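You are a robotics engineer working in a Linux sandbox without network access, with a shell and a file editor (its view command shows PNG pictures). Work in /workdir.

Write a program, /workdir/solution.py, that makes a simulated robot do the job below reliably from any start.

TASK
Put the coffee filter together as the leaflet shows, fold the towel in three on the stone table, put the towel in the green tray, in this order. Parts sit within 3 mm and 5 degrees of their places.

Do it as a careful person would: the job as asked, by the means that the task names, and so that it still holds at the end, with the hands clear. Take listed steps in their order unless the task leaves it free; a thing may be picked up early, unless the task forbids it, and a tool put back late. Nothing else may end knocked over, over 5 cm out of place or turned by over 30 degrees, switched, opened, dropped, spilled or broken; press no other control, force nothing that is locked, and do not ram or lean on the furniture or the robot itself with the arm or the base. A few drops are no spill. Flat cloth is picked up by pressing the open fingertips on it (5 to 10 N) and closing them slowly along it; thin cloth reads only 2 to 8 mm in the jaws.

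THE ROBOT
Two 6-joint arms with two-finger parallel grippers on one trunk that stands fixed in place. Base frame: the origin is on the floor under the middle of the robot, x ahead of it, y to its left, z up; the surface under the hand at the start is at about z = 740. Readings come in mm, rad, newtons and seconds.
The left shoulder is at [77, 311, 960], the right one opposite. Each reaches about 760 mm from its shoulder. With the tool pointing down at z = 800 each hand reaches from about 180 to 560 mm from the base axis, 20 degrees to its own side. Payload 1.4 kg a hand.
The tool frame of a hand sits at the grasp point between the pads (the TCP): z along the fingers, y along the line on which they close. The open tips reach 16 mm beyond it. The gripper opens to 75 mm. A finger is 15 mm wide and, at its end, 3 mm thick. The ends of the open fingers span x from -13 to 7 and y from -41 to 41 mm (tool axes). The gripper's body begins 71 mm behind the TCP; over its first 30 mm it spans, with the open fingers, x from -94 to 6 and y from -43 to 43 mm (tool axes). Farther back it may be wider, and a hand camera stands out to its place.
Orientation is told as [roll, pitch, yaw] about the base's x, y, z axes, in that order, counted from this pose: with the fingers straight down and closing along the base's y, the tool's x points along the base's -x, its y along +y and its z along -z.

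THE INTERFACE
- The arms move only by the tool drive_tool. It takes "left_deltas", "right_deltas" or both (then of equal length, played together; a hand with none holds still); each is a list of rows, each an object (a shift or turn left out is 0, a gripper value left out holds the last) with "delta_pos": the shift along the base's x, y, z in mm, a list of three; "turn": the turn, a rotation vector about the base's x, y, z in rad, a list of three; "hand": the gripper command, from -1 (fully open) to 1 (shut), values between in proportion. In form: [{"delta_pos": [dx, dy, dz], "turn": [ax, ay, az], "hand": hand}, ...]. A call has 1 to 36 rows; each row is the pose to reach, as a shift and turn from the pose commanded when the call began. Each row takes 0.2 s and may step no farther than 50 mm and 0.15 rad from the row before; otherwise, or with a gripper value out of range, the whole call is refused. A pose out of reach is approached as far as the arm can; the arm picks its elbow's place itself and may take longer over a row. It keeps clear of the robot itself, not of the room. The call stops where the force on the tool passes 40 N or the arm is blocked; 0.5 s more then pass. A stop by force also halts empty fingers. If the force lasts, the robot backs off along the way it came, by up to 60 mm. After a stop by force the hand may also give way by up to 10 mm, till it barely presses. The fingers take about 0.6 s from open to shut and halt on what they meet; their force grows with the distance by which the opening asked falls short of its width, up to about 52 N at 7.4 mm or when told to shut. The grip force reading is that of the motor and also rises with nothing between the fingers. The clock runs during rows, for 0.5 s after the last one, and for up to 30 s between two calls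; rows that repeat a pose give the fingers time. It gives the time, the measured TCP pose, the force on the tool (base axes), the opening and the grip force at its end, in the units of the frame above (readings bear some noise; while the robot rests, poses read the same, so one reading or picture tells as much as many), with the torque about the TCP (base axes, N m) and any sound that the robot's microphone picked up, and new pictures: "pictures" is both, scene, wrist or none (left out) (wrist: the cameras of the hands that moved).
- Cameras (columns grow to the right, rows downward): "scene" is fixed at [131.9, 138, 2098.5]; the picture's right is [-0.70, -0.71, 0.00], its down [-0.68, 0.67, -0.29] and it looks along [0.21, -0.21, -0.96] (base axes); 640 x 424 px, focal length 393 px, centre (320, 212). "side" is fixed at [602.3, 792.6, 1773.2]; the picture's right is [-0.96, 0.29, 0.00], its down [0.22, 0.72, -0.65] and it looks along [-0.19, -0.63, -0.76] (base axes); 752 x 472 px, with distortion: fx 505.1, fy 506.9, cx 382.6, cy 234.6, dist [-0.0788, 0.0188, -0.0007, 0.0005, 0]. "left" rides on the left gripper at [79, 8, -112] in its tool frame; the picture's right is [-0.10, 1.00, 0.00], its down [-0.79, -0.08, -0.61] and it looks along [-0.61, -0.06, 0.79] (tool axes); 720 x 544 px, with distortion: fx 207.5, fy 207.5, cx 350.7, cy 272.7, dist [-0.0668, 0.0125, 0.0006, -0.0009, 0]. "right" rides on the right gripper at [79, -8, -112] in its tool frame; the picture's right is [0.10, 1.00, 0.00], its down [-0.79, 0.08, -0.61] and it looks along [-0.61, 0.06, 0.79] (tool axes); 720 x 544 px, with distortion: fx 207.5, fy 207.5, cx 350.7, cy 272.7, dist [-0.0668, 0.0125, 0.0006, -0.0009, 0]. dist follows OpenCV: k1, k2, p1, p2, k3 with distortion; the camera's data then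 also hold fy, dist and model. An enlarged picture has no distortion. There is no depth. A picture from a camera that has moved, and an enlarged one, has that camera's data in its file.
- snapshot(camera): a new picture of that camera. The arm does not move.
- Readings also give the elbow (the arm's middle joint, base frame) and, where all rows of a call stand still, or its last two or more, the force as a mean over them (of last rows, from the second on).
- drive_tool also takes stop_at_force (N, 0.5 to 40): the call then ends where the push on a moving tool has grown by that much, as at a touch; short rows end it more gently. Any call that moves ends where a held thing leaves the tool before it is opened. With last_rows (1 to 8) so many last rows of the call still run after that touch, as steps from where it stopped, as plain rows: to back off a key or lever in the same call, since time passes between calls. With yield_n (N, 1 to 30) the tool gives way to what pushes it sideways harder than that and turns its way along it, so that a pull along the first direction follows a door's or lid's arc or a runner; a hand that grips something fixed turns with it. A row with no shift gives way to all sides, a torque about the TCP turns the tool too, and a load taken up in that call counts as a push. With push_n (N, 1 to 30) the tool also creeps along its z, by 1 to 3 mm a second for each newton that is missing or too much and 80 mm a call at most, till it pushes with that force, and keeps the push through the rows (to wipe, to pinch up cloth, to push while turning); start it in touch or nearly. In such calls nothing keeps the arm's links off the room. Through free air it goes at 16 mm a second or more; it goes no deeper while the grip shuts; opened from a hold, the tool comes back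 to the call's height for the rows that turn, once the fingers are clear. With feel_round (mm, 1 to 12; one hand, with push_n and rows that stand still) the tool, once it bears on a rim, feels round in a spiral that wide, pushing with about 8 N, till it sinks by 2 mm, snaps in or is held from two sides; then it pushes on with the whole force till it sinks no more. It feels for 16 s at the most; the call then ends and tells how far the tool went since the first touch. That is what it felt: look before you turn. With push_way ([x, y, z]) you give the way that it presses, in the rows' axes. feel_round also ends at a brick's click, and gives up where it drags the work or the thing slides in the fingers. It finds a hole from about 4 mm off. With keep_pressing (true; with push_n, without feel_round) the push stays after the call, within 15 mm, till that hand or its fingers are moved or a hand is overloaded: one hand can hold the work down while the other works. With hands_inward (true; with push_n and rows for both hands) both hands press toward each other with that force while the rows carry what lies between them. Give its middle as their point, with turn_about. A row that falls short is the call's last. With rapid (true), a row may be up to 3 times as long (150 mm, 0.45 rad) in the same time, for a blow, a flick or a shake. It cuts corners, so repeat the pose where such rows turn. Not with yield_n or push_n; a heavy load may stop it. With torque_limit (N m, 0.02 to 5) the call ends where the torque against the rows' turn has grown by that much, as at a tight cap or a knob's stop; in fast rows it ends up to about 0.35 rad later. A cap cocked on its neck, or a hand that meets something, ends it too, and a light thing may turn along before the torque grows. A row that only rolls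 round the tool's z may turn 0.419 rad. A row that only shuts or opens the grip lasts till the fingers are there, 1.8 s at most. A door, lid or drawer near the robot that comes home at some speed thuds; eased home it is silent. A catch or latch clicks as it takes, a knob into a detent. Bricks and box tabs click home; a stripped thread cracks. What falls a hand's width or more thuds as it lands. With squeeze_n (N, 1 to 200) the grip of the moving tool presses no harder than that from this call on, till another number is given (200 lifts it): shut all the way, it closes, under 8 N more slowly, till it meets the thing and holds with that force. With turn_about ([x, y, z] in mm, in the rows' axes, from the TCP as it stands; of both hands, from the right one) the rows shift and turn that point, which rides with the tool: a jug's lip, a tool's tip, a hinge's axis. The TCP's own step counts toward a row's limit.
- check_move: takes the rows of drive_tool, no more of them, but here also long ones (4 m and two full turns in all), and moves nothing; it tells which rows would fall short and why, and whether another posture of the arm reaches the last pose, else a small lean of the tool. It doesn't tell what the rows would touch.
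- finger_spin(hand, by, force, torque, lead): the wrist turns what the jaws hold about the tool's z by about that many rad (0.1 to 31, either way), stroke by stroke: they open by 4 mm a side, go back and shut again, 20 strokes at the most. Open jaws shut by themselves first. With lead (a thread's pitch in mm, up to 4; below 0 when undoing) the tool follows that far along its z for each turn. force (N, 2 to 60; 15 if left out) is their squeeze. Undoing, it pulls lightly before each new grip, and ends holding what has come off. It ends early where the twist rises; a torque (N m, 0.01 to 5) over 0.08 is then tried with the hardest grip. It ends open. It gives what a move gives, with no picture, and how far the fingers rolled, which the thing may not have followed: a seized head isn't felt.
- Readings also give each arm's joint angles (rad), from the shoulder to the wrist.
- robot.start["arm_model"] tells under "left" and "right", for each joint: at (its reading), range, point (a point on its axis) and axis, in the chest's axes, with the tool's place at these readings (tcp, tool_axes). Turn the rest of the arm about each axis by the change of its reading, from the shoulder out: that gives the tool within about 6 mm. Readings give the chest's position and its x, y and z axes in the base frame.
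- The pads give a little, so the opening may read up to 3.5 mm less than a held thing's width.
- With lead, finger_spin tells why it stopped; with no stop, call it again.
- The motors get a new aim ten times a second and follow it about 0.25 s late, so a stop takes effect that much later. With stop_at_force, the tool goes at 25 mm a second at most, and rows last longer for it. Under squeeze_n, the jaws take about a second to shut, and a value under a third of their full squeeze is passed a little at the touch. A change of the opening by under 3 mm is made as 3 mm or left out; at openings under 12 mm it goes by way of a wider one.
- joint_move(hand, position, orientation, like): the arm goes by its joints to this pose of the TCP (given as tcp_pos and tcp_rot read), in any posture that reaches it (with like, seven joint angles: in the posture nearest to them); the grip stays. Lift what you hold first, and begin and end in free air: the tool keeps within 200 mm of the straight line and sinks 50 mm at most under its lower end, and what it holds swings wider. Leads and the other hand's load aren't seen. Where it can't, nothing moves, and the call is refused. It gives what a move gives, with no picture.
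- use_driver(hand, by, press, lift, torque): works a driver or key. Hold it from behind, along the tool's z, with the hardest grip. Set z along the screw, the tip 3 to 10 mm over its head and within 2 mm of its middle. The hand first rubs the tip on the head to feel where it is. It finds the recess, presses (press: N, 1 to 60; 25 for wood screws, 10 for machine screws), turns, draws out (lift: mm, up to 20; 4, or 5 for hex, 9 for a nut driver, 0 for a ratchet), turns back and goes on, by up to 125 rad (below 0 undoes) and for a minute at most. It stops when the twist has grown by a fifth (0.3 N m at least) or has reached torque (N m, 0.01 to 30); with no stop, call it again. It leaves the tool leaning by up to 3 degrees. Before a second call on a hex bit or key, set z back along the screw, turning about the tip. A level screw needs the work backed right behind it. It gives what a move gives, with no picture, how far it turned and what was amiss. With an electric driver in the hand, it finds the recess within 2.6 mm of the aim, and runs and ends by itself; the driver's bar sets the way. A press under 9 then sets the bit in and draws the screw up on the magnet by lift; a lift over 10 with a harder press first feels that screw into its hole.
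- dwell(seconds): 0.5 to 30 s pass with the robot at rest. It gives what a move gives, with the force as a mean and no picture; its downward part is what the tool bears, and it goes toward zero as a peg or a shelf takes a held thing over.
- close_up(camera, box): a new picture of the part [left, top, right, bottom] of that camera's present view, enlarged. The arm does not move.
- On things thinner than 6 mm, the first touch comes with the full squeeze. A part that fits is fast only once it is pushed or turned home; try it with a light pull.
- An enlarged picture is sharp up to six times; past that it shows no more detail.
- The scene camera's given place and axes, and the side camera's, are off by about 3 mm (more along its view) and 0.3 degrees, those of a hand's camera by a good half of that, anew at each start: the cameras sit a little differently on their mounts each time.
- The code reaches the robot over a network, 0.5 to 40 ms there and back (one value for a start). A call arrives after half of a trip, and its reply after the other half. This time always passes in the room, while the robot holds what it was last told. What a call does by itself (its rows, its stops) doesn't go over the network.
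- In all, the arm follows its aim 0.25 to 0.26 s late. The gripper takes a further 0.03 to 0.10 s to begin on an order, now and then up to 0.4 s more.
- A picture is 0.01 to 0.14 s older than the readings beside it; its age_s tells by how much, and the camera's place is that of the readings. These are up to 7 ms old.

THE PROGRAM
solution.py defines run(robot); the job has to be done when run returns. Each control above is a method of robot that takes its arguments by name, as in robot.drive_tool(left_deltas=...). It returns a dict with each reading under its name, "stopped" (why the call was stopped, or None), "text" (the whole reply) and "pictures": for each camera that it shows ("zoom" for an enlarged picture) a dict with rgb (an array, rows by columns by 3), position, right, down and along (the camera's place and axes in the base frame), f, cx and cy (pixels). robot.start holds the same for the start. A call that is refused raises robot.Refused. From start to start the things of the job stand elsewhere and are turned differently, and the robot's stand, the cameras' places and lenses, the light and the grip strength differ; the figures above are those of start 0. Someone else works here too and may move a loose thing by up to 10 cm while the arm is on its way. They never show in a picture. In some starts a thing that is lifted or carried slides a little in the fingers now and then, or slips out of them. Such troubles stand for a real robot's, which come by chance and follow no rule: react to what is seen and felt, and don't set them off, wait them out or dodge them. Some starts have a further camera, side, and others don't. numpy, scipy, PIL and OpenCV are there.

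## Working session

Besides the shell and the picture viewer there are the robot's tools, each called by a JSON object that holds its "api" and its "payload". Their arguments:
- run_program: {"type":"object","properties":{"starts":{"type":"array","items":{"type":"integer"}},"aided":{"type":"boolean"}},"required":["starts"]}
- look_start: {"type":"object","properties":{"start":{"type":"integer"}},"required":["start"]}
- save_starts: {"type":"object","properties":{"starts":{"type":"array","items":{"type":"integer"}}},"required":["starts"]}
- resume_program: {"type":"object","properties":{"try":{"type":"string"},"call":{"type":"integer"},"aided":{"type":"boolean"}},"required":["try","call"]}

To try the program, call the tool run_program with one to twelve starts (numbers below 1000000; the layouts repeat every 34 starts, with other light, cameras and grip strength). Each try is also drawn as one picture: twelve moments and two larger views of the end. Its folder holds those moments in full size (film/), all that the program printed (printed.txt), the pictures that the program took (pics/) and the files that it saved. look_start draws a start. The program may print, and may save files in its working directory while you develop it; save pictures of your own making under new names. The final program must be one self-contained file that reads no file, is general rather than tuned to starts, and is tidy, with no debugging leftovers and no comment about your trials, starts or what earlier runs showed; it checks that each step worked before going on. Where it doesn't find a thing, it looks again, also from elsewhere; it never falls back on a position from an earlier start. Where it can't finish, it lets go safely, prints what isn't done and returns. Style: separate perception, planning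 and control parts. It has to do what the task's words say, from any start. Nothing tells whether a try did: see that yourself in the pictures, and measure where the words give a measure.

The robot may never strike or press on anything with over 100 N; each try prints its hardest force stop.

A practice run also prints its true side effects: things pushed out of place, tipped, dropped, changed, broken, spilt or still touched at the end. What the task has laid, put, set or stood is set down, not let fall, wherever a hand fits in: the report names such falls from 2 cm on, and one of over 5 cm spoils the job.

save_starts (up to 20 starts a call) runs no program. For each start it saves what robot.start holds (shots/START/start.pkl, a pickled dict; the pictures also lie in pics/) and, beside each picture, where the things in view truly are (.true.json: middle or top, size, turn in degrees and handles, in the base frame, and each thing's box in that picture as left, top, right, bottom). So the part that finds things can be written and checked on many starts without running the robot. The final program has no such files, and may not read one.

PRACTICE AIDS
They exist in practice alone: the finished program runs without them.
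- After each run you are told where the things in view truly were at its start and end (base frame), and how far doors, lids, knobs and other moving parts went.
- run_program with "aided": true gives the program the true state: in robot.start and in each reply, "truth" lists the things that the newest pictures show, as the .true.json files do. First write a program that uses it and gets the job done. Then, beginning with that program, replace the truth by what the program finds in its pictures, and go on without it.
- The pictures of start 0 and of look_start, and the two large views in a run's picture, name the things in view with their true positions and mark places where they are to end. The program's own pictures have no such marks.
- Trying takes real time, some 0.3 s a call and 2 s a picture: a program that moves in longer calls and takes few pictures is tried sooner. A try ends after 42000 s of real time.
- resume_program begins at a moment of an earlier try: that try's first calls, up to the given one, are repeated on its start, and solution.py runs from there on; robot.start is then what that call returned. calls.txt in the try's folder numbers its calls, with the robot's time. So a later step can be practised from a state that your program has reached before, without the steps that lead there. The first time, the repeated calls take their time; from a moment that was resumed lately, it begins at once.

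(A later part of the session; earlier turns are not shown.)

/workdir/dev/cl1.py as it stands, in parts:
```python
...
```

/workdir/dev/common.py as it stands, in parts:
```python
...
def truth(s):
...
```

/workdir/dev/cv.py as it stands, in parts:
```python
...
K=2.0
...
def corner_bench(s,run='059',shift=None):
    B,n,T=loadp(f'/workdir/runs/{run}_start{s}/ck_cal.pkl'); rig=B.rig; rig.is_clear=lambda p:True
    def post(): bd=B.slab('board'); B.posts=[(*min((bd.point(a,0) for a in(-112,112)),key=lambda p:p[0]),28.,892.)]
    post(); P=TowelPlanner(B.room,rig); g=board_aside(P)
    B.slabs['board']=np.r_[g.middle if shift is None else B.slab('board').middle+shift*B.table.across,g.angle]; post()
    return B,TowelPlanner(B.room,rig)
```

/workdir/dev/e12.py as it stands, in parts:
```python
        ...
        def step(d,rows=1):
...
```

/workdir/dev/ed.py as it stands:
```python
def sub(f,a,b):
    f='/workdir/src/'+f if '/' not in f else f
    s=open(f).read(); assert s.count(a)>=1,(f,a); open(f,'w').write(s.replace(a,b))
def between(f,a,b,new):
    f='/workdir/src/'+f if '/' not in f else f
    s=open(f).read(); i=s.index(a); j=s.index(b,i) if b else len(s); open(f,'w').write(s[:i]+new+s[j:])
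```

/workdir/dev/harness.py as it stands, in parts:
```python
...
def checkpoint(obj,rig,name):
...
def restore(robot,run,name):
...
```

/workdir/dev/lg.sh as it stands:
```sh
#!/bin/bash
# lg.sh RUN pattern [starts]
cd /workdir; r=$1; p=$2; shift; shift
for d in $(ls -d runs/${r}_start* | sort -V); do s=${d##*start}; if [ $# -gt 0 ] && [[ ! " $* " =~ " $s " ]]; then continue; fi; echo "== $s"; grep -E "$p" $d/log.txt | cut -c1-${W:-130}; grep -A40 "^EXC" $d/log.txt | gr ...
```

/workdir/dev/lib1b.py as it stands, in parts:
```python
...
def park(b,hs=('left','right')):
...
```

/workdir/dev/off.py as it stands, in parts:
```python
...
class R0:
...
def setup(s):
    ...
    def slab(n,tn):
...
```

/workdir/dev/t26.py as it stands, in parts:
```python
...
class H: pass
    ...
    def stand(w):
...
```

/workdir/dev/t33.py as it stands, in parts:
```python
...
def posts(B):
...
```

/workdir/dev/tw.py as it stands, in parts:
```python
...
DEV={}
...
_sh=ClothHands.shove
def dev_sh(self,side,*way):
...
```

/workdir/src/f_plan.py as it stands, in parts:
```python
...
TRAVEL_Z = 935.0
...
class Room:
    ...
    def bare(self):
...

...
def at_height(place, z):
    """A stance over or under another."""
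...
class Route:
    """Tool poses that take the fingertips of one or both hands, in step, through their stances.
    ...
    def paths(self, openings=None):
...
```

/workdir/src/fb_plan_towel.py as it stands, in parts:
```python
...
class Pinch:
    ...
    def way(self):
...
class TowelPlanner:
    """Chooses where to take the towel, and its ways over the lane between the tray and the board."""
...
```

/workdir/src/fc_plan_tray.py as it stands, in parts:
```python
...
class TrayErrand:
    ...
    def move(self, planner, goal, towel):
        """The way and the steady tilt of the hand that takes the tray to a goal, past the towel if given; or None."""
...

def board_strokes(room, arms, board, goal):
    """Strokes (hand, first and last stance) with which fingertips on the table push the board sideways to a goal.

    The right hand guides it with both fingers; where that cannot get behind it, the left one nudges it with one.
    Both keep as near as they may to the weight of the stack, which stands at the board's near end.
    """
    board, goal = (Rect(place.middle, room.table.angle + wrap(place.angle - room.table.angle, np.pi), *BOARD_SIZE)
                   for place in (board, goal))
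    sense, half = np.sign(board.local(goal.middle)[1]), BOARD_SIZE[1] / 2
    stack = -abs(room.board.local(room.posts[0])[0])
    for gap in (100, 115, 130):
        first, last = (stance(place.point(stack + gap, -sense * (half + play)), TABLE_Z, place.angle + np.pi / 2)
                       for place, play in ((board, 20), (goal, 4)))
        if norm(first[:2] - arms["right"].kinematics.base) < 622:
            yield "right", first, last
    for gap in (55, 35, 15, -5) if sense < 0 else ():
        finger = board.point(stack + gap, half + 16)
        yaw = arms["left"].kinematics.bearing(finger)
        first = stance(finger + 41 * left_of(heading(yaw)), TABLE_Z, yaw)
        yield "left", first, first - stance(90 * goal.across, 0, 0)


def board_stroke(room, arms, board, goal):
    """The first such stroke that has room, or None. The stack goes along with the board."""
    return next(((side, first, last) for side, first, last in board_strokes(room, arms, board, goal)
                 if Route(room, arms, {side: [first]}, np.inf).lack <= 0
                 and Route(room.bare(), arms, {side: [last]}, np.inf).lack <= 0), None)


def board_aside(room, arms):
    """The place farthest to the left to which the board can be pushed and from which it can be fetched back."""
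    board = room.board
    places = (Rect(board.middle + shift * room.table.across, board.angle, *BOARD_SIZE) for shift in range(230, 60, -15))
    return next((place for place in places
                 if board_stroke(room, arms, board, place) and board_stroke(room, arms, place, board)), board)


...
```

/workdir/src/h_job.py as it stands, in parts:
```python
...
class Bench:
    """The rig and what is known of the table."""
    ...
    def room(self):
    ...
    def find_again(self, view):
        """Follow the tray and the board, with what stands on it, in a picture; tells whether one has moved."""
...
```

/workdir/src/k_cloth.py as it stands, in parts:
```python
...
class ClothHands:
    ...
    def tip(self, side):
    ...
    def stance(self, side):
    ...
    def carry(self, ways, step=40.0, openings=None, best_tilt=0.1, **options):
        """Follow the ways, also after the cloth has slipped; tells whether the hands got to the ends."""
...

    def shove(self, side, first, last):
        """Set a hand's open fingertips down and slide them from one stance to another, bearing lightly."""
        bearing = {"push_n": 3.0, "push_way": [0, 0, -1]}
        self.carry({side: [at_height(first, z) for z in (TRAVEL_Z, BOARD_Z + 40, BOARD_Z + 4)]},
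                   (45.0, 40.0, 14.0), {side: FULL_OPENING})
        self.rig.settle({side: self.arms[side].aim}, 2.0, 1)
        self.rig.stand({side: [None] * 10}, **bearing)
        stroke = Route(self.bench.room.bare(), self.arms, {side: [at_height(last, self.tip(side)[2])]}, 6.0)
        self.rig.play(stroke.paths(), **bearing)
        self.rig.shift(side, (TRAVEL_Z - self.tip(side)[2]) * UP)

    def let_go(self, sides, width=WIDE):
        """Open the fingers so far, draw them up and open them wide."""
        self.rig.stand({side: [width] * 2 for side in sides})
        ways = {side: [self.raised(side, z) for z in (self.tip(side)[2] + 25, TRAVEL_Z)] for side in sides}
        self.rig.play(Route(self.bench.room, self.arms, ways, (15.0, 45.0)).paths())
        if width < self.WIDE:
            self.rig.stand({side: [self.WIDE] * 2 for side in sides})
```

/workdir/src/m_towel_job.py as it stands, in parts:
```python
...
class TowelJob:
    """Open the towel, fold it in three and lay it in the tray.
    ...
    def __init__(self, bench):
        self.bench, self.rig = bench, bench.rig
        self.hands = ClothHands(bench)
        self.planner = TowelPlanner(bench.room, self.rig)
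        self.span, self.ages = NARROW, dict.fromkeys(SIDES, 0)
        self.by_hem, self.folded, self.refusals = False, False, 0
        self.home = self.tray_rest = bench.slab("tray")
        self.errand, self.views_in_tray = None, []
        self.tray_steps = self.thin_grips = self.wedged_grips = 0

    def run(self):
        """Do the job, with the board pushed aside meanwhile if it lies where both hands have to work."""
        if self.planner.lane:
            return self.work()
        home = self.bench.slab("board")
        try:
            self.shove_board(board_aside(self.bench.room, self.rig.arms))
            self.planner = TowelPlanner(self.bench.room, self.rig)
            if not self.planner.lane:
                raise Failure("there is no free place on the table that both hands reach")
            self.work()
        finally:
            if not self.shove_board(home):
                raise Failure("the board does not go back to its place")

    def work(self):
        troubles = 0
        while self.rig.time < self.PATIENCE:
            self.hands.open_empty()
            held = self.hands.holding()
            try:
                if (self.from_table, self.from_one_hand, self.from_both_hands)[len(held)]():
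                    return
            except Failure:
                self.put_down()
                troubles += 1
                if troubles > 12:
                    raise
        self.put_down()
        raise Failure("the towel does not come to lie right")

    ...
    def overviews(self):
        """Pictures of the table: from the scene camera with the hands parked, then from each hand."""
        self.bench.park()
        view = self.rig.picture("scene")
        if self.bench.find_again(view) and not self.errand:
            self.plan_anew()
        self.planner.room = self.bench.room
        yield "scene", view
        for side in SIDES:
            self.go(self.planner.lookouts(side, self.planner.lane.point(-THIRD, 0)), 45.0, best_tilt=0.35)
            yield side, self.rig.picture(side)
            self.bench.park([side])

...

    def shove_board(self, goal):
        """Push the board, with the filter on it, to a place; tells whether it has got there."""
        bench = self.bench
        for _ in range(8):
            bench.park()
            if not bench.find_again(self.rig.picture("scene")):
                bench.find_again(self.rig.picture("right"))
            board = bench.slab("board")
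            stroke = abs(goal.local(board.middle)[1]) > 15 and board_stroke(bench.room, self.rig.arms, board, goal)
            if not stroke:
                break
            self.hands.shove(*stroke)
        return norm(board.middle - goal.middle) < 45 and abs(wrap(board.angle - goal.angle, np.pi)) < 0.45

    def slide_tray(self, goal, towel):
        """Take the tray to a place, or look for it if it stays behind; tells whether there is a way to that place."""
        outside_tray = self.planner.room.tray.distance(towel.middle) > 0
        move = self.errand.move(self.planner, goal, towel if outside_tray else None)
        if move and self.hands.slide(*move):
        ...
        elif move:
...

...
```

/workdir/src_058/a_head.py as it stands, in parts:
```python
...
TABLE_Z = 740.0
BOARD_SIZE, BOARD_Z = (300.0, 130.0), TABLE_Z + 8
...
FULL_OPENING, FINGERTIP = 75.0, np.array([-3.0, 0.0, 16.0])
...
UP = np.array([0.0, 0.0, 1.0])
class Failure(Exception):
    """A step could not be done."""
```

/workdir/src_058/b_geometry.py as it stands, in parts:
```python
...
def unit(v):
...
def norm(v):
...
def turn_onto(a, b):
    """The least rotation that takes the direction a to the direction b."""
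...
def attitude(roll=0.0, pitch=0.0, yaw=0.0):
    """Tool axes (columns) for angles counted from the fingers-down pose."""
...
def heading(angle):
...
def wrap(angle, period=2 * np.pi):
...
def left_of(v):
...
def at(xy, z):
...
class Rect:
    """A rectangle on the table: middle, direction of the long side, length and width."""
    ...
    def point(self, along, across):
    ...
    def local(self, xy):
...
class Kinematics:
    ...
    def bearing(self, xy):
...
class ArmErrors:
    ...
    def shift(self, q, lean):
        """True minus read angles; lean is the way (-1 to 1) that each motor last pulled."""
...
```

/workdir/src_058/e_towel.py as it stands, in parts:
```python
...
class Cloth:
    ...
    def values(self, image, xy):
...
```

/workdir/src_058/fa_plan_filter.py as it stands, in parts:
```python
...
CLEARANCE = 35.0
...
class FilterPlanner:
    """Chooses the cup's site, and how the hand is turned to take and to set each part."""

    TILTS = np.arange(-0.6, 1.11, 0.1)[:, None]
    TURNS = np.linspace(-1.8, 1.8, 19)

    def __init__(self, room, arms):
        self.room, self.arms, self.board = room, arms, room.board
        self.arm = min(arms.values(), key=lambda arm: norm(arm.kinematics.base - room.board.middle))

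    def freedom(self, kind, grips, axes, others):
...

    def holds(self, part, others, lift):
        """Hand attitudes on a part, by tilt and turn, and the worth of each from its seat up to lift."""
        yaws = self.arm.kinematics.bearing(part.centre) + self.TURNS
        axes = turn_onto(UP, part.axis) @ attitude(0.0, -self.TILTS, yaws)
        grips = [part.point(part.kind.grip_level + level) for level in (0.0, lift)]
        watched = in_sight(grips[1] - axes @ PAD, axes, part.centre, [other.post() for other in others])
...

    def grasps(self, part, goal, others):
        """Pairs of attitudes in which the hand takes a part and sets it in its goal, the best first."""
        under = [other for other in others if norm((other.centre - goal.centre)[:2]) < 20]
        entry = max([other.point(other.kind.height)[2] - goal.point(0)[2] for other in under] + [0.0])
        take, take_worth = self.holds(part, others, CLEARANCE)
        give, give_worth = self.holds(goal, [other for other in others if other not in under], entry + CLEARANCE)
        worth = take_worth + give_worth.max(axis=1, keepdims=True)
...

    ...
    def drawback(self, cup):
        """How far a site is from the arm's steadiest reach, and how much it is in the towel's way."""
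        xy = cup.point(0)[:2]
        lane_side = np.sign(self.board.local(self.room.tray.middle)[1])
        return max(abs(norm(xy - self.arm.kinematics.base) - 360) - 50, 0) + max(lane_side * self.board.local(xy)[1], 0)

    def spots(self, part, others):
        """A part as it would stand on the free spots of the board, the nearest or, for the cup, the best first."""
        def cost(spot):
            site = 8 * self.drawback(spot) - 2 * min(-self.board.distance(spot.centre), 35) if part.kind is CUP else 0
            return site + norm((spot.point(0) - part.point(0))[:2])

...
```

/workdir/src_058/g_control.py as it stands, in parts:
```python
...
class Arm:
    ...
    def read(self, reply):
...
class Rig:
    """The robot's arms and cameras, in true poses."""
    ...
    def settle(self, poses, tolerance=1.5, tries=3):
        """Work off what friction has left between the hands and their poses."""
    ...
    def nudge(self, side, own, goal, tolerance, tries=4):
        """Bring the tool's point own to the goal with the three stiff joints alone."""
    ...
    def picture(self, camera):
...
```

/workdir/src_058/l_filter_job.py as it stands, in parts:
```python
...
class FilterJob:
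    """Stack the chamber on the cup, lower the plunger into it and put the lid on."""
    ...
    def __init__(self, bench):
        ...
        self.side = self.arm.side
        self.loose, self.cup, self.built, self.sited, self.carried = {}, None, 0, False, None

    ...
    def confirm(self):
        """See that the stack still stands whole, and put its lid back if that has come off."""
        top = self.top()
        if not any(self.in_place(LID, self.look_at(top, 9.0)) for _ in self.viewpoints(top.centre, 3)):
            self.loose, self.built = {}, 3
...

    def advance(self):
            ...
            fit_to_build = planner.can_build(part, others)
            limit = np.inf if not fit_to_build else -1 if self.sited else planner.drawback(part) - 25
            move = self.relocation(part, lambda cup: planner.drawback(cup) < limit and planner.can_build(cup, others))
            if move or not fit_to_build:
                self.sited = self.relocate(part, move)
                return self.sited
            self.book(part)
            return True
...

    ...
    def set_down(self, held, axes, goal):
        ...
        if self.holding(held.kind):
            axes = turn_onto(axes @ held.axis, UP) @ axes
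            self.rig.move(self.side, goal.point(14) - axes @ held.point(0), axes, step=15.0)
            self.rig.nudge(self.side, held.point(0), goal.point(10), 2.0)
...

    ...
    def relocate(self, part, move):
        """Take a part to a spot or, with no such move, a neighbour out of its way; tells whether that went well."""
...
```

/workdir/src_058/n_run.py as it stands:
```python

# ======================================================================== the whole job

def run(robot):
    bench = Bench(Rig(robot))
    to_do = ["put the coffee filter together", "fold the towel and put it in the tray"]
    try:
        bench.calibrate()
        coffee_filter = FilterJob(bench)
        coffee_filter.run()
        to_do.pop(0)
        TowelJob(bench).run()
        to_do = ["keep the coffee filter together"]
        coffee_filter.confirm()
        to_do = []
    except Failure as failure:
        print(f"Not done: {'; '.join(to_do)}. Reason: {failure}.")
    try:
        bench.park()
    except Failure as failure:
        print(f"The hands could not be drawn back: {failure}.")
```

```bash
cd /workdir/dev; cat > /tmp/p.py <<'E'
from ed import *
f='fa_plan_filter.py'
sub(f,"TILTS = np.arange(-0.6, 1.11, 0.1)[:, None]","TILTS = np.arange(-0.6, 1.21, 0.1)[:, None]")
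sub(f,'''    def holds(self, part, others, lift):''','''    def holds(self, part, others, lift, most_tilt=np.inf):''')
sub(f,"attitude(0.0, -self.TILTS, yaws)\n        grips","attitude(0.0, -np.minimum(self.TILTS, most_tilt), yaws)\n        grips")
sub(f,'''        """Pairs of attitudes in which the hand takes a part and sets it in its goal, the best first."""
''','''        """Pairs of attitudes in which the hand takes a part and sets it in its goal, the best first.

        A part that only an outstretched hand can take is set down leaning a little, to keep the wrist off the table.
        """
''')
sub(f,'''        give, give_worth = self.holds(goal, [other for other in others if other not in under], entry + CLEARANCE)''',
'''        give, give_worth = self.holds(goal, [other for other in others if other not in under], entry + CLEARANCE, 0.9)''')
sub(f,'''        """How far a site is from the arm's steadiest reach, and how much it is in the towel's way."""
        xy = cup.point(0)[:2]
        lane_side = np.sign(self.board.local(self.room.tray.middle)[1])
        return max(abs(norm(xy - self.arm.kinematics.base) - 360) - 50, 0) + max(lane_side * self.board.local(xy)[1], 0)
''','''        """How far a site is from the arm's steadiest reach, and how much it is in the towel's way.

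        A robot at a slant to the table has to push the board aside, which needs the stack at its near end.
        """
        xy, table = cup.point(0)[:2], self.room.table
        along, across = table.local(xy) - table.local(self.board.middle)
        if abs(table.angle) > 0.6:
            return 2 * max(along + 105, 0) + abs(across)
        return max(abs(norm(xy - self.arm.kinematics.base) - 360) - 50, 0) + max(-across, 0)
''')
sub('l_filter_job.py','''            axes = turn_onto(axes @ held.axis, UP) @ axes
            self.rig.move(self.side, goal.point(14)''','''            axes = turn_onto(axes @ held.axis, UP) @ axes if axes[2, 2] < -0.65 else axes
            self.rig.move(self.side, goal.point(14)''')
E
PYTHONPATH=.:$PYTHONPATH python3 /tmp/p.py; sed -i 's/g=board_aside(P)/g=board_aside(B.room,rig.arms)/' cv.py
cat > t81.py <<'E'
from off import *
for s in range(34):
    T,rig,B,sc=setup(s); print(s,'%.2f'%B.table.angle,B.slab('board').middle,B.slab('tray').middle,'%.2f'%wrap(B.slab('board').angle-B.table.angle,np.pi))
E
python3 t81.py
```

```text
0 -0.04 [372. 206.] [ 346. -455.] 0.04
1 0.03 [352. 235.] [ 370. -391.] -0.03
2 -0.03 [407. 251.] [ 387. -386.] 0.05
3 0.02 [402. 267.] [ 417. -341.] -0.08
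4 -0.06 [431. 298.] [ 393. -372.] 0.11
5 0.05 [406. 174.] [ 441. -485.] 0.05
6 -0.03 [453. 300.] [ 435. -289.] 0.10
7 0.01 [406. 384.] [ 413. -200.] 0.11
8 -0.03 [436. 256.] [ 418. -310.] 0.21
9 0.03 [433. 249.] [ 453.69 -382.51] 0.04
10 0.01 [379. 208.] [ 386. -439.] -0.05
11 -0.02 [385. 204.] [ 370. -419.] 0.04
12 -0.07 [375. 320.] [ 337. -246.] -0.14
13 0.04 [425. 373.] [ 450. -303.] -0.02
14 -0.83 [ 426. -105.] [  35. -461.] 0.05
15 -0.05 [438. 290.] [ 411. -299.] -0.08
16 -0.04 [428. 210.] [ 406. -389.] 0.09
17 0.00 [374. 164.] [ 376. -465.] 0.03
18 -0.03 [385. 307.] [ 370. -239.] -0.04
19 0.05 [349. 266.] [ 380. -394.] -0.05
20 0.04 [403. 258.] [ 427. -311.] 0.08
21 -0.02 [432. 350.] [ 420. -183.] -0.03
22 -0.02 [430. 260.] [ 420. -320.] 0.02
23 -0.07 [400. 316.] [ 361. -253.] -0.11
24 0.01 [371. 308.] [ 377. -311.] 0.06
25 0.01 [397. 234.] [ 403. -402.] 0.17
26 -0.08 [433. 269.] [ 384. -338.] 0.15
27 0.00 [430. 267.] [ 430. -336.] 0.37
28 0.01 [407. 350.] [ 416. -289.] 0.11
29 -0.01 [382. 217.] [ 374. -399.] -0.04
30 -0.00 [424. 317.] [ 423. -274.] -0.12
31 -0.03 [423. 267.] [ 404. -340.] 0.17
32 -0.86 [ 571.66 -133.85] [ 141. -505.] 0.01
33 -0.02 [375. 383.] [ 363. -196.] 0.07
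```

```bash
cd /workdir/dev; cat tw.py | cut -c1-260; ./mk.sh harness.py cl0.py cl1.py fl.py tw.py e20.py; python3 undefined.py; cat > t82.py <<'E'
from cv import *
for s in (48,66):
    B,P=corner_bench(s); print(s,B.slab('board').middle,P.lane and (P.lane.middle,P.lane.angle),P.tail_lines)
E
python3 t82.py
```

```text
exec(open('/workdir/dev/vis.py').read())
DEV={}
def posts_from_truth(B):
    T=B.rig.robot.truth; B.posts=[(*(np.array(T[n]['centre'])+toff(B))[:2],32.,895. if 'cup' in n else 825.) for n in T if 'filter' in n and 'board' not in n and 'leaflet' not in n]
def tcorners(J): return np.array(J.rig.robot.truth['towel']['own_corners'])+toff(J.bench)
def put(im,txt): cv2.putText(im,txt,(4,432),0,.8,(0,0,0),4); cv2.putText(im,txt,(4,432),0,.8,(255,255,255),2)
_look=TowelJob.look
def dev_look(self,camera,*a,**k):
    c=_look(self,camera,*a,**k); spy=self.rig.robot; v=self.rig.true_view(camera,View(spy.last['pictures']['zoom'])); t=spy.truth['towel']; C=tcorners(self); tag=sys._getframe(1).f_code.co_name.replace('from_','')[:4]+'F'*bool(self.folded)+'H'*bool(self.by_hem
    im,P0=draw_cloth(c,v,''); f=441/len(im); im=cv2.resize(im,(441,441)); P=lambda p:tuple(int(a*f) for a in P0(p))
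    put(im,'%d #%d %s o%.2f'%(start_no(),spy.n,tag,t['lies_open']))
    for i,p in enumerate(C): cv2.putText(im,str(i),P(p),0,.7,(255,0,255),2)
    TowelJob.im=(im,P,'top_%03d.png'%spy.n); cv2.imwrite(TowelJob.im[2],im[...,::-1])
    print('LOOK #%d'%spy.n,tag,np.c_[self.planner.lane.local(C),C[:,2]-740].astype(int).tolist(),[int(norm(C[i]-C[i-1])) for i in range(4)],t['lies_open'],t['top_z'],'hems',[(int(h.frame.width),len(h.corners),int(h.flaw),int(h.overhang)) for h in c.hems],{k:v 
    pickle.dump((v,t,self.bench.slabs,toff(self.bench),c.grid.origin,c.grid.count,self.bench.table_colours[camera],self.planner.lane,tag,np.packbits(c.hidden)),open('look_%03d.pkl'%spy.n,'wb'))
    return c
TowelJob.look=dev_look
_pinch=ClothHands.pinch
def dev_pinch(self,pinches):
    if hasattr(TowelJob,'im'):
        im,P,f=TowelJob.im
        for h,p in pinches.items():
            d=left_of(heading(p.yaw))*p.width/2; cv2.line(im,P(p.xy-d),P(p.xy+d),(0,0,0),3); cv2.putText(im,h[0].upper(),P(p.xy+d),0,.8,(0,0,0),2)
        cv2.imwrite(f,im[...,::-1])
    held=_pinch(self,pinches)
    for h,p in pinches.items():
        print('PINCH #%d'%self.rig.robot.n,h,'flat' if p.edge.flat else 'end' if p.edge.body is not None else 'tip','V%s b%d w%d'%(getattr(p.edge,'v','-'),p.edge.breadth,p.width),'op',self.arms[h].opening,'tilt %.2f'%np.arccos(-self.arms[h].aim[1][2,2]),'err',
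        if DEV.get('shots') and p.edge.flat: shot(self.bench,self,h,'',45)
    return held
ClothHands.pinch=dev_pinch
def side_top(J,tag,P=None,rad=330):
    B=J.bench; B.rig.rest(); side_view(B.rig.robot,at(J.planner.lane.point(-90,0),930) if P is None else P,rad); im=B.rig.robot.last['pictures']['zoom']['rgb']; w=im.shape[1]; im=cv2.resize(im[:,w//2-236:w//2+236],(441,441))
    im=np.clip(im*1.3,0,255).astype(np.uint8); put(im,'%d #%d %s'%(start_no(),B.rig.robot.n,tag)); cv2.imwrite('top_%03d.png'%B.rig.robot.n,im[...,::-1])
def holds(J):
    C=tcorners(J); return {h:(int(np.linalg.norm(C-J.hands.tip(h),axis=1).argmin()),int(np.linalg.norm(C-J.hands.tip(h),axis=1).min()),J.rig.arms[h].opening) for h in J.hands.holding(SIDES)}
_hl=hang_length
def hang_length(view,tip,table):
    L=_hl(view,tip,table); J=DEV['J']; C=tcorners(J); print('HANG #%d est %d true %d'%(J.rig.robot.n,L,tip[2]-C[:,2].min()),holds(J))
    pickle.dump((view,tip,table,C),open('hang_%03d.pkl'%J.rig.robot.n,'wb')); return L
_spread=TowelJob.stretch
def dev_spread(self,*q):
    a=self.span; DEV['T']=[]; s=_spread(self,*q); self.rig.picture('scene'); print('SPREAD #%d'%self.rig.robot.n,int(a),int(self.span),holds(self),DEV['T'][-2:],'hang',int(self.hands.tip('left')[2]-tcorners(self)[:,2].min()),'of',int(self.hands.tip('left')[2]-
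TowelJob.stretch=dev_spread
_ten=ClothHands.tension
def dev_ten(self):
    t=_ten(self); DEV['T'].append((int(self.span()),round(float(t),1))); return t
ClothHands.tension=dev_ten
_press=ClothHands.press
def dev_press(self,w,sh,sq):
    if sq>20: print('STIFF',{h:self.arms[h].opening for h in w})
    _press(self,w,sh,sq)
ClothHands.press=dev_press
_pd=TowelJob.put_down
def dev_pd(self):
    import traceback; e=sys.exc_info(); spy=self.rig.robot
    print('TROUBLE #%d'%spy.n,e[1],'>'.join(f.name for f in traceback.extract_tb(e[2]) if 'dev_' not in f.name))
    self.rig.robot=None; pickle.dump(self,open('trouble_%03d.pkl'%spy.n,'wb')); self.rig.robot=spy; _pd(self)
TowelJob.put_down=dev_pd
_sv=TowelJob.survey
def dev_sv(self):
    self.bench.park()
    if self.folded: checkpoint(self,self.rig,'f_%d'%(self.rig.robot.n+1))
    if self.rig.robot.t>DEV.get('limit',1e9): raise SystemError('time')
    return _sv(self)
TowelJob.survey=dev_sv
for _n in ('from_one_hand','from_both_hands'):
    def _w(f):
        def dev_g(J):
            if J.rig.robot.t>DEV.get('limit',1e9)+60: raise SystemError('time')
            return f(J)
        return dev_g
    setattr(TowelJob,_n,_w(getattr(TowelJob,_n)))
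def true_err(C):
    best=None
    for m in (1,-1):
        I=np.array([(0,140*m),(0,-140*m),(THIRD,-140*m),(THIRD,140*m)],float); I-=I.mean(0); X=C[:,:2]-C[:,:2].mean(0)
        a=np.arctan2(np.sum(I[:,0]*X[:,1]-I[:,1]*X[:,0]),np.sum(I*X)); e=np.linalg.norm(I@rotation([0,0,a])[:2,:2].T-X,axis=1)
        if best is None or e.max()<best.max(): best=e
    return best
_flaw=Cloth.fold_flaw
def dev_flaw(self):
    J=DEV['J']; f=_flaw(self); b=self.box(); C=tcorners(J); t=J.bench.slab('tray')
    print('PACKET #%d t%d flaw %.0f true'%(J.rig.robot.n,J.rig.robot.t,f),true_err(C).astype(int),'hems %d %d'%(norm(C[0]-C[1]),norm(C[2]-C[3])),'%d x %d'%(b.length,b.width),'out %d'%t.distance(self.points).max(),'at',t.local(b.middle).astype(int),'z',int(C[:,
Cloth.fold_flaw=dev_flaw
_so=ClothHands.smooth_out
def dev_so(self,*a):
    J=DEV['J']; C=tcorners(J); op=[self.arms[h].opening for h in SIDES]; sp=self.span(); _so(self,*a); self.rig.picture('scene'); D=tcorners(J); i=min((0,2),key=lambda i:norm(D[i]+D[i+1]-self.tip('left')-self.tip('right')))
    print('WIPE #%d'%self.rig.robot.n,sys._getframe(1).f_code.co_name,op,'span %d hem before %d after %d z'%(sp,norm(C[i]-C[i+1]),norm(D[i]-D[i+1])),(D[i:i+2,2]-740).astype(int))
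ClothHands.smooth_out=dev_so
_st=TowelJob.slide_tray
def dev_st(self,goal,*a):
    spy=self.rig.robot; n=spy.n; ok=_st(self,goal,*a); self.bench.park(); self.rig.picture('scene'); t=spy.truth['green tray']
    c=np.array(t['centre'])+toff(self.bench); print('TRAY #%d-%d'%(n,spy.n),'off',goal.local(c).astype(int),'turn %.0f'%np.degrees(wrap(np.radians(t['yaw']+90)-goal.angle,np.pi)),'z',t['centre'][2],ok); return ok
TowelJob.slide_tray=dev_st
_carry=ClothHands.carry
def dev_carry(self,ways,*a,**k):
    r=_carry(self,ways,*a,**k); f=sys._getframe(1).f_code.co_name
    if f=='draw' and len(ways['left'])==1: print('LIFTED',[self.arms[h].opening for h in SIDES])
    elif f=='draw': side_top(DEV['J'],'drawn',self.tip('left')/2+self.tip('right')/2-[40,0,0],210); print('DRAWN inset %d'%DEV.get('inset',-1),[self.arms[h].opening for h in SIDES],r)
    if f=='slide': print('SLIDE',r,self.arms['right'].opening,self.arms['right'].force)
    return r
ClothHands.carry=dev_carry
_di=TowelPlanner.draw_in
def dev_di(self,packet,inset,*a): DEV['inset']=inset; return _di(self,packet,inset,*a)
TowelPlanner.draw_in=dev_di
_sh=ClothHands.shove
def dev_sh(self,side,*way):
    spy=self.rig.robot; n=spy.n; f=lambda:[(spy.truth[k]['centre'],spy.truth[k]['yaw']) for k in ('coffee filter board','filter lid')]; a=f(); _sh(self,side,*way); self.bench.park(); self.rig.picture('scene'); print('SHOVE #%d-%d'%(n,spy.n),side,[w[:3].astype(
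ClothHands.shove=dev_sh
_pa=TowelPlanner.__init__
def dev_pa(self,*a): _pa(self,*a); print('LANE',self.lane and (self.lane.middle,self.lane.angle,self.tail_lines))
TowelPlanner.__init__=dev_pa
name draw_cloth 3201
attrs {'co_name': 3288, 'ModuleType': 3066, 'f_code': 3288, 'mid': 3101, 'snapshot': 3142, 'dwell': 1819, 'drive_tool': 1875, 'format_exc': 3322, 'check_move': 1945, 'extract_tb': 3247}
48 [589.85  49.02] (array([ 460., -180.]), 0.0) {'left': (array([ 340., -240.]), array([388.44,  40.85])), 'right': (array([380., -30.]), array([ 224.  , -268.52]))}
66 [708.38  -4.75] (array([ 520., -180.]), 0.5) {'left': None, 'right': (array([ 406.65, -139.37]), array([ 384.1 , -423.48]))}
```

{"api": "run_program", "payload": {"starts": [82,100], "aided": true}}

```text
start 82: the program ran to its end; ended at 796 s after 565 calls; force stops 0; side effects: none; picture: runs/064_start82/film.png
truly, at the start (base frame, mm): plain filter cup middle [322.0, -41.0, 777.0], turned 1.0 degrees; pierced filter chamber middle [556.0, -161.0, 782.0], turned -131.0 degrees; filter plunger middle [375.0, 34.0, 773.0], turned 134.0 degrees; filter lid middle [451.0, -129.0, 761.0], turned 45.0 degrees; towel middle [319.0, -360.0, 762.0], its own corners [[338.0, -398.0, 741.0], [236.0, -412.0, 741.0], [274.0, -429.0, 776.0], [438.0, -299.0, 741.0]], 21% lying open; stone table top [350.0, -421.0, 740.0], turned -135.0 degrees; towel tray top [35.0, -461.0, 744.0], turned -134.0 degrees; coffee filter board middle [426.0, -105.0, 744.0], turned -135.0 degrees; green tray middle [35.0, -461.0, 751.0], turned -134.0 degrees
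truly, at the end (base frame, mm): plain filter cup middle [368.0, -18.0, 777.0], turned -7.0 degrees; pierced filter chamber middle [368.0, -17.0, 833.0], turned -112.0 degrees; filter plunger middle [370.0, -16.0, 831.0], turned 135.0 degrees; filter lid middle [370.0, -17.0, 873.0], turned 61.0 degrees; towel middle [37.0, -458.0, 747.0], its own corners [[180.0, -520.0, 745.0], [-20.0, -317.0, 745.0], [-86.0, -375.0, 758.0], [80.0, -583.0, 747.0]], 35% lying open; stone table top [350.0, -421.0, 740.0], turned -135.0 degrees; towel tray top [45.0, -468.0, 744.0], turned -134.0 degrees; green tray middle [45.0, -468.0, 751.0], turned -134.0 degrees; coffee filter board middle [427.0, -110.0, 744.0], turned -137.0 degrees

start 100: the program ran to its end; ended at 281 s after 260 calls; force stops 0; side effects: none; picture: runs/064_start100/film.png
truly, at the start (base frame, mm): plain filter cup middle [718.0, -186.0, 775.0], turned 18.0 degrees; pierced filter chamber middle [506.0, -131.0, 782.0], turned 25.0 degrees; filter plunger middle [444.0, -28.0, 770.0], turned 42.0 degrees; filter lid middle [596.0, -161.0, 761.0], turned 41.0 degrees; towel middle [334.0, -346.0, 768.0], its own corners [[361.0, -383.0, 741.0], [281.0, -419.0, 741.0], [308.0, -426.0, 763.0], [321.0, -259.0, 791.0]], 17% lying open; stone table top [456.0, -456.0, 740.0], turned -135.0 degrees; towel tray top [141.0, -505.0, 744.0], turned -123.0 degrees; green tray middle [141.0, -505.0, 751.0], turned -123.0 degrees
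truly, at the end (base frame, mm): plain filter cup middle [597.0, 15.0, 777.0], turned -18.0 degrees; pierced filter chamber middle [597.0, 14.0, 833.0], turned 47.0 degrees; filter plunger middle [598.0, 14.0, 831.0], turned 52.0 degrees; filter lid middle [598.0, 14.0, 873.0], turned 67.0 degrees; towel middle [334.0, -346.0, 768.0], its own corners [[361.0, -383.0, 741.0], [281.0, -419.0, 741.0], [308.0, -426.0, 763.0], [321.0, -259.0, 791.0]], 17% lying open; stone table top [456.0, -456.0, 740.0], turned -135.0 degrees; towel tray top [141.0, -505.0, 744.0], turned -123.0 degrees; green tray middle [141.0, -505.0, 751.0], turned -123.0 degrees
```

```bash
cd /workdir/dev; W=260 ./lg.sh 064 '^(STEP|FILTERFAIL|SHOVE|LANE|TROUBLE|DONE|EXC|Not done|TRAY|PACKET)' ; tail -20 ../runs/064_start100/log.txt | cut -c1-200
```

```text
== 82
STEP survey []  built 0 ['cup', 'chamber', 'plunger', 'lid']
STEP relocate ['cup'] True built 0 ['cup', 'chamber', 'plunger', 'lid']
STEP in_place ['chamber'] True built 1 ['plunger', 'lid']
STEP leave ['chamber'] True built 2 ['plunger', 'lid']
STEP add ['chamber'] True built 2 ['plunger', 'lid']
STEP knob True
STEP in_place ['plunger'] True built 2 ['lid']
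STEP leave ['plunger'] True built 3 ['lid']
STEP add ['plunger'] True built 3 ['lid']
STEP lidknob 0.28
STEP in_place ['lid'] True built 3 []
STEP leave ['lid'] True built 4 []
STEP add ['lid'] True built 4 []
LANE None
SHOVE #237-245 right [[357, -158, 740], [539, 7, 740]] [([426.0, -105.0, 744.0], -135.0), ([350.0, -29.0, 873.0], 67.0)] -> [([589.0, 67.0, 744.0], -124.0), ([494.0, 121.0, 873.0], 79.0)]
LANE (array([ 480., -200.]), 0.1, {'left': (array([ 360.6, -212. ]), array([380.8,  72.3])), 'right': (array([345.6, -62.7]), array([ 214.2, -315.6]))})
PACKET #384 t488 flaw 19 true [11 13  9 15] hems 287 269 289 x 131 out 396 at [ 39 349] z 13
TRAY #384-397 off [-2  1] turn 0 z 751.0 True
PACKET #405 t527 flaw 19 true [11 13  9 15] hems 287 269 289 x 131 out 157 at [  4 180] z 13
PACKET #428 t564 flaw 25 true [ 6 21 17 12] hems 284 267 287 x 135 out -13 at [-7 -3] z 18
TRAY #428-441 off [7 1] turn 0 z 751.0 True
PACKET #449 t602 flaw 25 true [ 7 21 17 13] hems 284 266 287 x 135 out 533 at [153 482] z 18
SHOVE #452-460 left [[601, 213, 740], [537, 150, 740]] [([589.0, 67.0, 744.0], -124.0), ([494.0, 121.0, 873.0], 79.0)] -> [([561.0, 34.0, 744.0], -114.0), ([463.0, 80.0, 873.0], 88.0)]
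SHOVE #461-468 left [[556, 170, 740], [492, 106, 740]] [([561.0, 34.0, 744.0], -114.0), ([463.0, 80.0, 873.0], 88.0)] -> [([536.0, 0.0, 744.0], -101.0), ([435.0, 38.0, 873.0], 98.0)]
SHOVE #469-477 right [[541, 86, 740], [465, -49, 740]] [([536.0, 0.0, 744.0], -101.0), ([435.0, 38.0, 873.0], 98.0)] -> [([427.0, -110.0, 744.0], -137.0), ([370.0, -17.0, 873.0], 61.0)]
STEP in_place ['lid'] False built 4 []
STEP in_place ['lid'] False built 4 []
STEP in_place ['lid'] False built 4 []
STEP lidknob 0.05
STEP lidknob -0.08
STEP lidknob -0.35
STEP lidknob 0.00
STEP lidknob 0.23
STEP survey []  built 4 []
DONE t796 towel 576
== 100
STEP survey []  built 0 ['cup', 'chamber', 'plunger', 'lid']
STEP relocate ['cup'] True built 0 ['cup', 'chamber', 'plunger', 'lid']
STEP in_place ['chamber'] True built 1 ['plunger', 'lid']
STEP leave ['chamber'] True built 2 ['plunger', 'lid']
STEP add ['chamber'] True built 2 ['plunger', 'lid']
STEP knob True
STEP in_place ['plunger'] True built 2 ['lid']
STEP leave ['plunger'] True built 3 ['lid']
STEP add ['plunger'] True built 3 ['lid']
STEP lidknob 0.29
STEP in_place ['lid'] True built 3 []
STEP leave ['lid'] True built 4 []
STEP add ['lid'] True built 4 []
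LANE None
SHOVE #241-249 right [[515, -201, 740], [628, -108, 740]] [([573.0, -135.0, 744.0], -139.0), ([545.0, -54.0, 873.0], 51.0)] -> [([642.0, -59.0, 744.0], -126.0), ([594.0, 8.0, 873.0], 64.0)]
SHOVE #250-257 right [[609, -134, 740], [628, -108, 740]] [([642.0, -59.0, 744.0], -126.0), ([594.0, 8.0, 873.0], 64.0)] -> [([651.0, -50.0, 744.0], -123.0), ([598.0, 14.0, 873.0], 67.0)]
LANE None
Not done: fold the towel and put it in the tray. Reason: the board does not go back to its place.
DONE t279 towel 44
#237 t=234/259 r[12] [176.4, -333.9, 1033.0] F[-0.3, 0.6, -1.9] op 37.7 
#238 t=235/259 l[1] [174.4, 329.5, 1034.0] F[-0.4, -1.0, 0.1] op 75.1 
CHECKPOINT filter 238
LANE None
#242 t=242/266 r[17] [514.2, -208.6, 765.7] F[0.5, -0.6, 1.4] op 74.7 
#243 t=242/267 r[1] [512.7, -209.8, 765.5] F[4.2, 0.5, -1.0] op 74.7 
#244 t=245/269 r[10] [515.1, -208.8, 758.1] F[-0.8, 0.0, 1.7] op 74.7 {'push_n': 3.0, 'push_way': [0, 0, -1]}
#245 t=251/278 r[25] [584.0, -143.3, 756.1] F[-12.4, -7.3, 6.4] op 74.4 {'push_n': 3.0, 'push_way': [0, 0, -1]}
#246 t=255/282 r[20] [619.0, -117.9, 950.7] F[3.5, 1.7, 0.0] op 74.7 
#247 t=258/284 r[13] [173.1, -338.5, 1028.8] F[-1.4, 0.0, -1.9] op 74.7 
SHOVE #241-249 right [[515, -201, 740], [628, -108, 740]] [([573.0, -135.0, 744.0], -139.0), ([545.0, -54.0, 873.0], 51.0)] -> [([642.0, -59.0, 744.0], -126.0), ([594.0, 8.0, 873.0], 64.0)]
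#251 t=265/290 r[20] [604.2, -147.1, 763.0] F[0.7, -0.8, 2.2] op 74.7 
#252 t=267/292 r[10] [605.2, -146.8, 756.0] F[-2.7, -0.3, 5.2] op 74.7 {'push_n': 3.0, 'push_way': [0, 0, -1]}
#253 t=270/295 r[14] [615.1, -124.8, 760.1] F[-8.4, -4.5, 2.3] op 74.4 {'push_n': 3.0, 'push_way': [0, 0, -1]}
#254 t=275/299 r[19] [621.7, -118.8, 946.5] F[5.9, 2.1, 1.2] op 74.7 
#255 t=278/301 r[14] [176.2, -334.9, 1032.0] F[-0.3, 0.7, -2.1] op 74.7 
SHOVE #250-257 right [[609, -134, 740], [628, -108, 740]] [([642.0, -59.0, 744.0], -126.0), ([594.0, 8.0, 873.0], 64.0)] -> [([651.0, -50.0, 744.0], -123.0), ([598.0, 14.0, 873.0], 67.0)]
LANE None
Not done: fold the towel and put it in the tray. Reason: the board does not go back to its place.
DONE t279 towel 44
```

```bash
cd /workdir/dev; cp -r ../src ../src_064; cat > /tmp/p.py <<'E'
from ed import *
between('k_cloth.py','    def shove(self','    def let_go(','''    def shove(self, side, first, last, tilt):
        """Feel for the table with a hand's open fingertips and lead them just over it from one stance to another."""
        self.carry({side: [at_height(first, z) for z in (TRAVEL_Z, BOARD_Z + 40, BOARD_Z + 8)]},
                   (45.0, 40.0, 14.0), {side: FULL_OPENING}, tilt)
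        self.rig.settle({side: self.arms[side].aim}, 1.5, 2)
        self.rig.stand({side: [None] * 10}, push_n=3.0, push_way=[0, 0, -1])
        z = self.tip(side)[2] + 3
        for place in np.linspace(at_height(first, z), at_height(last, z), 2 + int(norm(last - first) / 25)):
            self.rig.play(Route(self.bench.room.bare(), self.arms, {side: [place]}, 6.0, tilt).paths())
            self.rig.nudge(side, FINGERTIP, at(self.tip(side), z), 0.8, 2)
        self.rig.shift(side, at(-10 * unit((last - first)[:2]), 10))
        self.rig.shift(side, (TRAVEL_Z - self.tip(side)[2]) * UP)

''')
between('fc_plan_tray.py','def board_strokes(','def board_aside(','''def board_strokes(room, arms, board, goal):
    """Strokes (hand, first and last stance) with which fingertips push the board sideways to a goal.

    The right hand guides it with both fingers; where that cannot get behind it, the left one nudges it with one.
    Both keep as near as they may to the weight of the stack, which stands at the board's near end.
    """
    board, goal = (Rect(place.middle, room.table.angle + wrap(place.angle - room.table.angle, np.pi), *BOARD_SIZE)
                   for place in (board, goal))
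    sense, half = np.sign(board.local(goal.middle)[1]), BOARD_SIZE[1] / 2
    stack = -abs(room.board.local(room.posts[0])[0])
    for gap in (85, 100, 115, 130):
        first, last = (stance(place.point(stack + gap, -sense * (half + play)), TABLE_Z, place.angle + np.pi / 2)
                       for place, play in ((board, 22), (goal, 6)))
        if norm(first[:2] - arms["right"].kinematics.base) < 622:
            yield "right", first, last
    for along in range(-40, -141, -20) if sense < 0 else ():
        finger = board.point(along, half + 18)
        yaw = arms["left"].kinematics.bearing(finger)
        first = stance(finger + 41 * left_of(heading(yaw)), TABLE_Z, yaw)
        yield "left", first, first - stance(80 * goal.across, 0, 0)


def board_stroke(room, arms, board, goal):
    """The first such stroke that has room, with the hand's steady tilt; or None. The stack goes along with it."""
    for side, first, last in board_strokes(room, arms, board, goal):
        ends = Route(room, arms, {side: [first]}, np.inf), Route(room.bare(), arms, {side: [last]}, np.inf)
        if all(route.lack <= 0 for route in ends):
            return side, first, last, max(route.tilts[side][0] for route in ends)
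    return None


''')
between('m_towel_job.py','    def run(self):','        troubles = 0','''    def make_room(self):
        """Push the board aside if it lies where both hands have to work."""
        if not self.planner.lane:
            self.board_home = self.bench.slab("board")
            self.shove_board(board_aside(self.bench.room, self.rig.arms))
            self.planner = TowelPlanner(self.bench.room, self.rig)
        if not self.planner.lane:
            raise Failure("there is no free place on the table that both hands reach")

    def return_board(self):
        if self.board_home and not self.shove_board(self.board_home):
            raise Failure("the hands do not get it there")

    def run(self):
        self.make_room()
''')
sub('m_towel_job.py',"self.errand, self.views_in_tray = None, []","self.errand, self.views_in_tray, self.board_home = None, [], None")
between('m_towel_job.py','    def shove_board(','    def slide_tray(','''    def shove_board(self, goal):
        """Push the board, with the filter on it, to a place; tells whether it has got there."""
        bench = self.bench
        for strokes_left in range(10, -1, -1):
            bench.park()
            if not bench.find_again(self.rig.picture("scene")):
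                bench.find_again(self.rig.picture("right"))
            board = bench.slab("board")
            turn = abs(wrap(board.angle - goal.angle, np.pi))
            astray = abs(goal.local(board.middle)[1]) > 15 or turn > 0.3
            stroke = strokes_left and astray and board_stroke(bench.room, self.rig.arms, board, goal)
            if not stroke:
                return norm(board.middle - goal.middle) < 45 and turn < 0.45
            self.hands.shove(*stroke)

''')
open('/workdir/src/n_run.py','w').write('''

# ======================================================================== the whole job

def attempt(step, task):
    """Do a step; tells whether it has worked, and says what is left undone if not."""
    try:
        step()
    except Failure as failure:
        print(f"Not done: {task}. Reason: {failure}.")
        return False
    return True


def run(robot):
    bench = Bench(Rig(robot))
    towel_task = "fold the towel and put it in the tray"
    whole_task = f"put the coffee filter together, {towel_task}"
    if attempt(bench.calibrate, whole_task):
        coffee_filter = FilterJob(bench)
        if attempt(coffee_filter.run, whole_task):
            towel = TowelJob(bench)
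            attempt(towel.run, towel_task)
            attempt(towel.return_board, "put the board back in its place")
            attempt(coffee_filter.confirm, "keep the coffee filter together")
    attempt(bench.park, "draw the hands back")
''')
f='l_filter_job.py'
sub(f,'''        top = self.top()
        if not any(self.in_place''','''        self.planner = FilterPlanner(self.bench.room, self.rig.arms)
        self.cup.centre[:2] += np.subtract(self.bench.posts[0], self.top().post())[:2]
        top = self.top()
        if not any(self.in_place''')
sub(f,"self.planner = FilterPlanner(self.bench.room, self.rig.arms)\n        self.cup","self.planner.room = self.bench.room\n        self.cup")
sub(f,"{}, None, 0, False, None","{}, None, 0, 0, None")
sub(f,"self.built, self.sited, self.carried","self.built, self.sitings, self.carried")
sub(f,"-1 if self.sited else","-1 if self.sitings > 1 else")
sub(f,'''                self.sited = self.relocate(part, move)
                return self.sited
''','''                moved = self.relocate(part, move)
                self.sitings += moved
                return moved
''')
f='fa_plan_filter.py'
sub(f,'''        self.room, self.arms, self.board = room, arms, room.board
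        self.arm = min(arms.values(), key=lambda arm: norm(arm.kinematics.base - room.board.middle))
''','''        self.room, self.arms = room, arms
        self.arm = min(arms.values(), key=lambda arm: norm(arm.kinematics.base - room.board.middle))

    @property
    def board(self):
        return self.room.board
''')
E
PYTHONPATH=.:$PYTHONPATH python3 /tmp/p.py; grep -n "def between" -A6 ed.py; grep -n "^def at(" -A4 ../src/b_geometry.py
python3 - <<'E'
s=open('/workdir/dev/tw.py').read()
i=s.index('def dev_sh(');j=s.index('ClothHands.shove=dev_sh')
s=s[:i]+'''def dev_sh(self,side,*way):
    spy=self.rig.robot; n=spy.n
    def f():
        b=spy.truth['coffee filter board']; return b['centre'][:2],b['yaw'],Rect(b['centre'][:2],np.radians(b['yaw']+90),0,0).local(np.array(spy.truth['filter lid']['centre'])).astype(int).tolist(),spy.truth['filter lid']['centre'][2]
    a=f(); _sh(self,side,*way); self.bench.park(); self.rig.picture('scene'); print('SHOVE #%d-%d'%(n,spy.n),side,[w[:2].astype(int).tolist() for w in way[:2]],'tilt %.2f'%way[2],a,'->',f())
'''+s[j:]
open('/workdir/dev/tw.py','w').write(s)
E
cat > e44.py <<'E'
def run(robot):
    B=restore(robot,'064','filter'); rig=B.rig; rig.still=False; DEV['limit']=rig.robot.t+1500
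    J=DEV['J']=TowelJob(B)
    attempt(J.make_room,'room'); checkpoint(J,rig,'room'); attempt(J.return_board,'back')
    B.park(); print('DONE',rig.robot.t)
E
./mk.sh harness.py cl0.py cl1.py tw.py e44.py; python3 undefined.py; sed -n '/def make_room/,/def plan_anew/p' ../src/m_towel_job.py
```

```text
4:def between(f,a,b,new):
5-    f='/workdir/src/'+f if '/' not in f else f
6-    s=open(f).read(); i=s.index(a); j=s.index(b,i) if b else len(s); open(f,'w').write(s[:i]+new+s[j:])
59:def at(xy, z):
60-    xy = np.asarray(xy, float)
61-    return np.stack(np.broadcast_arrays(xy[..., 0], xy[..., 1], z), -1)
62-
63-
name draw_cloth 3145
attrs {'co_name': 3232, 'ModuleType': 3081, 'f_code': 3232, 'mid': 3116, 'dwell': 1825, 'drive_tool': 1881, 'format_exc': 3261, 'check_move': 1951, 'snapshot': 1970, 'extract_tb': 3191}
    def make_room(self):
        """Push the board aside if it lies where both hands have to work."""
        if not self.planner.lane:
            self.board_home = self.bench.slab("board")
            self.shove_board(board_aside(self.bench.room, self.rig.arms))
            self.planner = TowelPlanner(self.bench.room, self.rig)
        if not self.planner.lane:
            raise Failure("there is no free place on the table that both hands reach")

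    def return_board(self):
        if self.board_home and not self.shove_board(self.board_home):
            raise Failure("the hands do not get it there")

    def run(self):
        self.make_room()
        troubles = 0
        while self.rig.time < self.PATIENCE:
            self.hands.open_empty()
            held = self.hands.holding()
            try:
                if (self.from_table, self.from_one_hand, self.from_both_hands)[len(held)]():
                    return
            except Failure:
                self.put_down()
                troubles += 1
                if troubles > 12:
                    raise
        self.put_down()
        raise Failure("the towel does not come to lie right")

    def plan_anew(self):
```

{"api": "resume_program", "payload": {"try": "064_start100", "call": 238, "aided": true}}

```text
start 100: the program ran to its end; ended at 471 s after 180 calls; force stops 0; side effects: none; picture: runs/065_start100/film.png
truly, at the start (base frame, mm): plain filter cup middle [718.0, -186.0, 775.0], turned 18.0 degrees; pierced filter chamber middle [506.0, -131.0, 782.0], turned 25.0 degrees; filter plunger middle [444.0, -28.0, 770.0], turned 42.0 degrees; filter lid middle [596.0, -161.0, 761.0], turned 41.0 degrees; towel middle [334.0, -346.0, 768.0], its own corners [[361.0, -383.0, 741.0], [281.0, -419.0, 741.0], [308.0, -426.0, 763.0], [321.0, -259.0, 791.0]], 17% lying open; stone table top [456.0, -456.0, 740.0], turned -135.0 degrees; towel tray top [141.0, -505.0, 744.0], turned -123.0 degrees; green tray middle [141.0, -505.0, 751.0], turned -123.0 degrees
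truly, at the end (base frame, mm): plain filter cup middle [554.0, -150.0, 777.0], turned 39.0 degrees; pierced filter chamber middle [554.0, -151.0, 833.0], turned 109.0 degrees; filter plunger middle [553.0, -150.0, 831.0], turned 113.0 degrees; filter lid middle [554.0, -152.0, 873.0], turned 129.0 degrees; towel middle [334.0, -346.0, 767.0], its own corners [[361.0, -383.0, 741.0], [281.0, -419.0, 741.0], [308.0, -426.0, 763.0], [320.0, -258.0, 786.0]], 17% lying open; stone table top [456.0, -456.0, 740.0], turned -135.0 degrees; towel tray top [141.0, -505.0, 744.0], turned -123.0 degrees; green tray middle [141.0, -505.0, 751.0], turned -123.0 degrees
```

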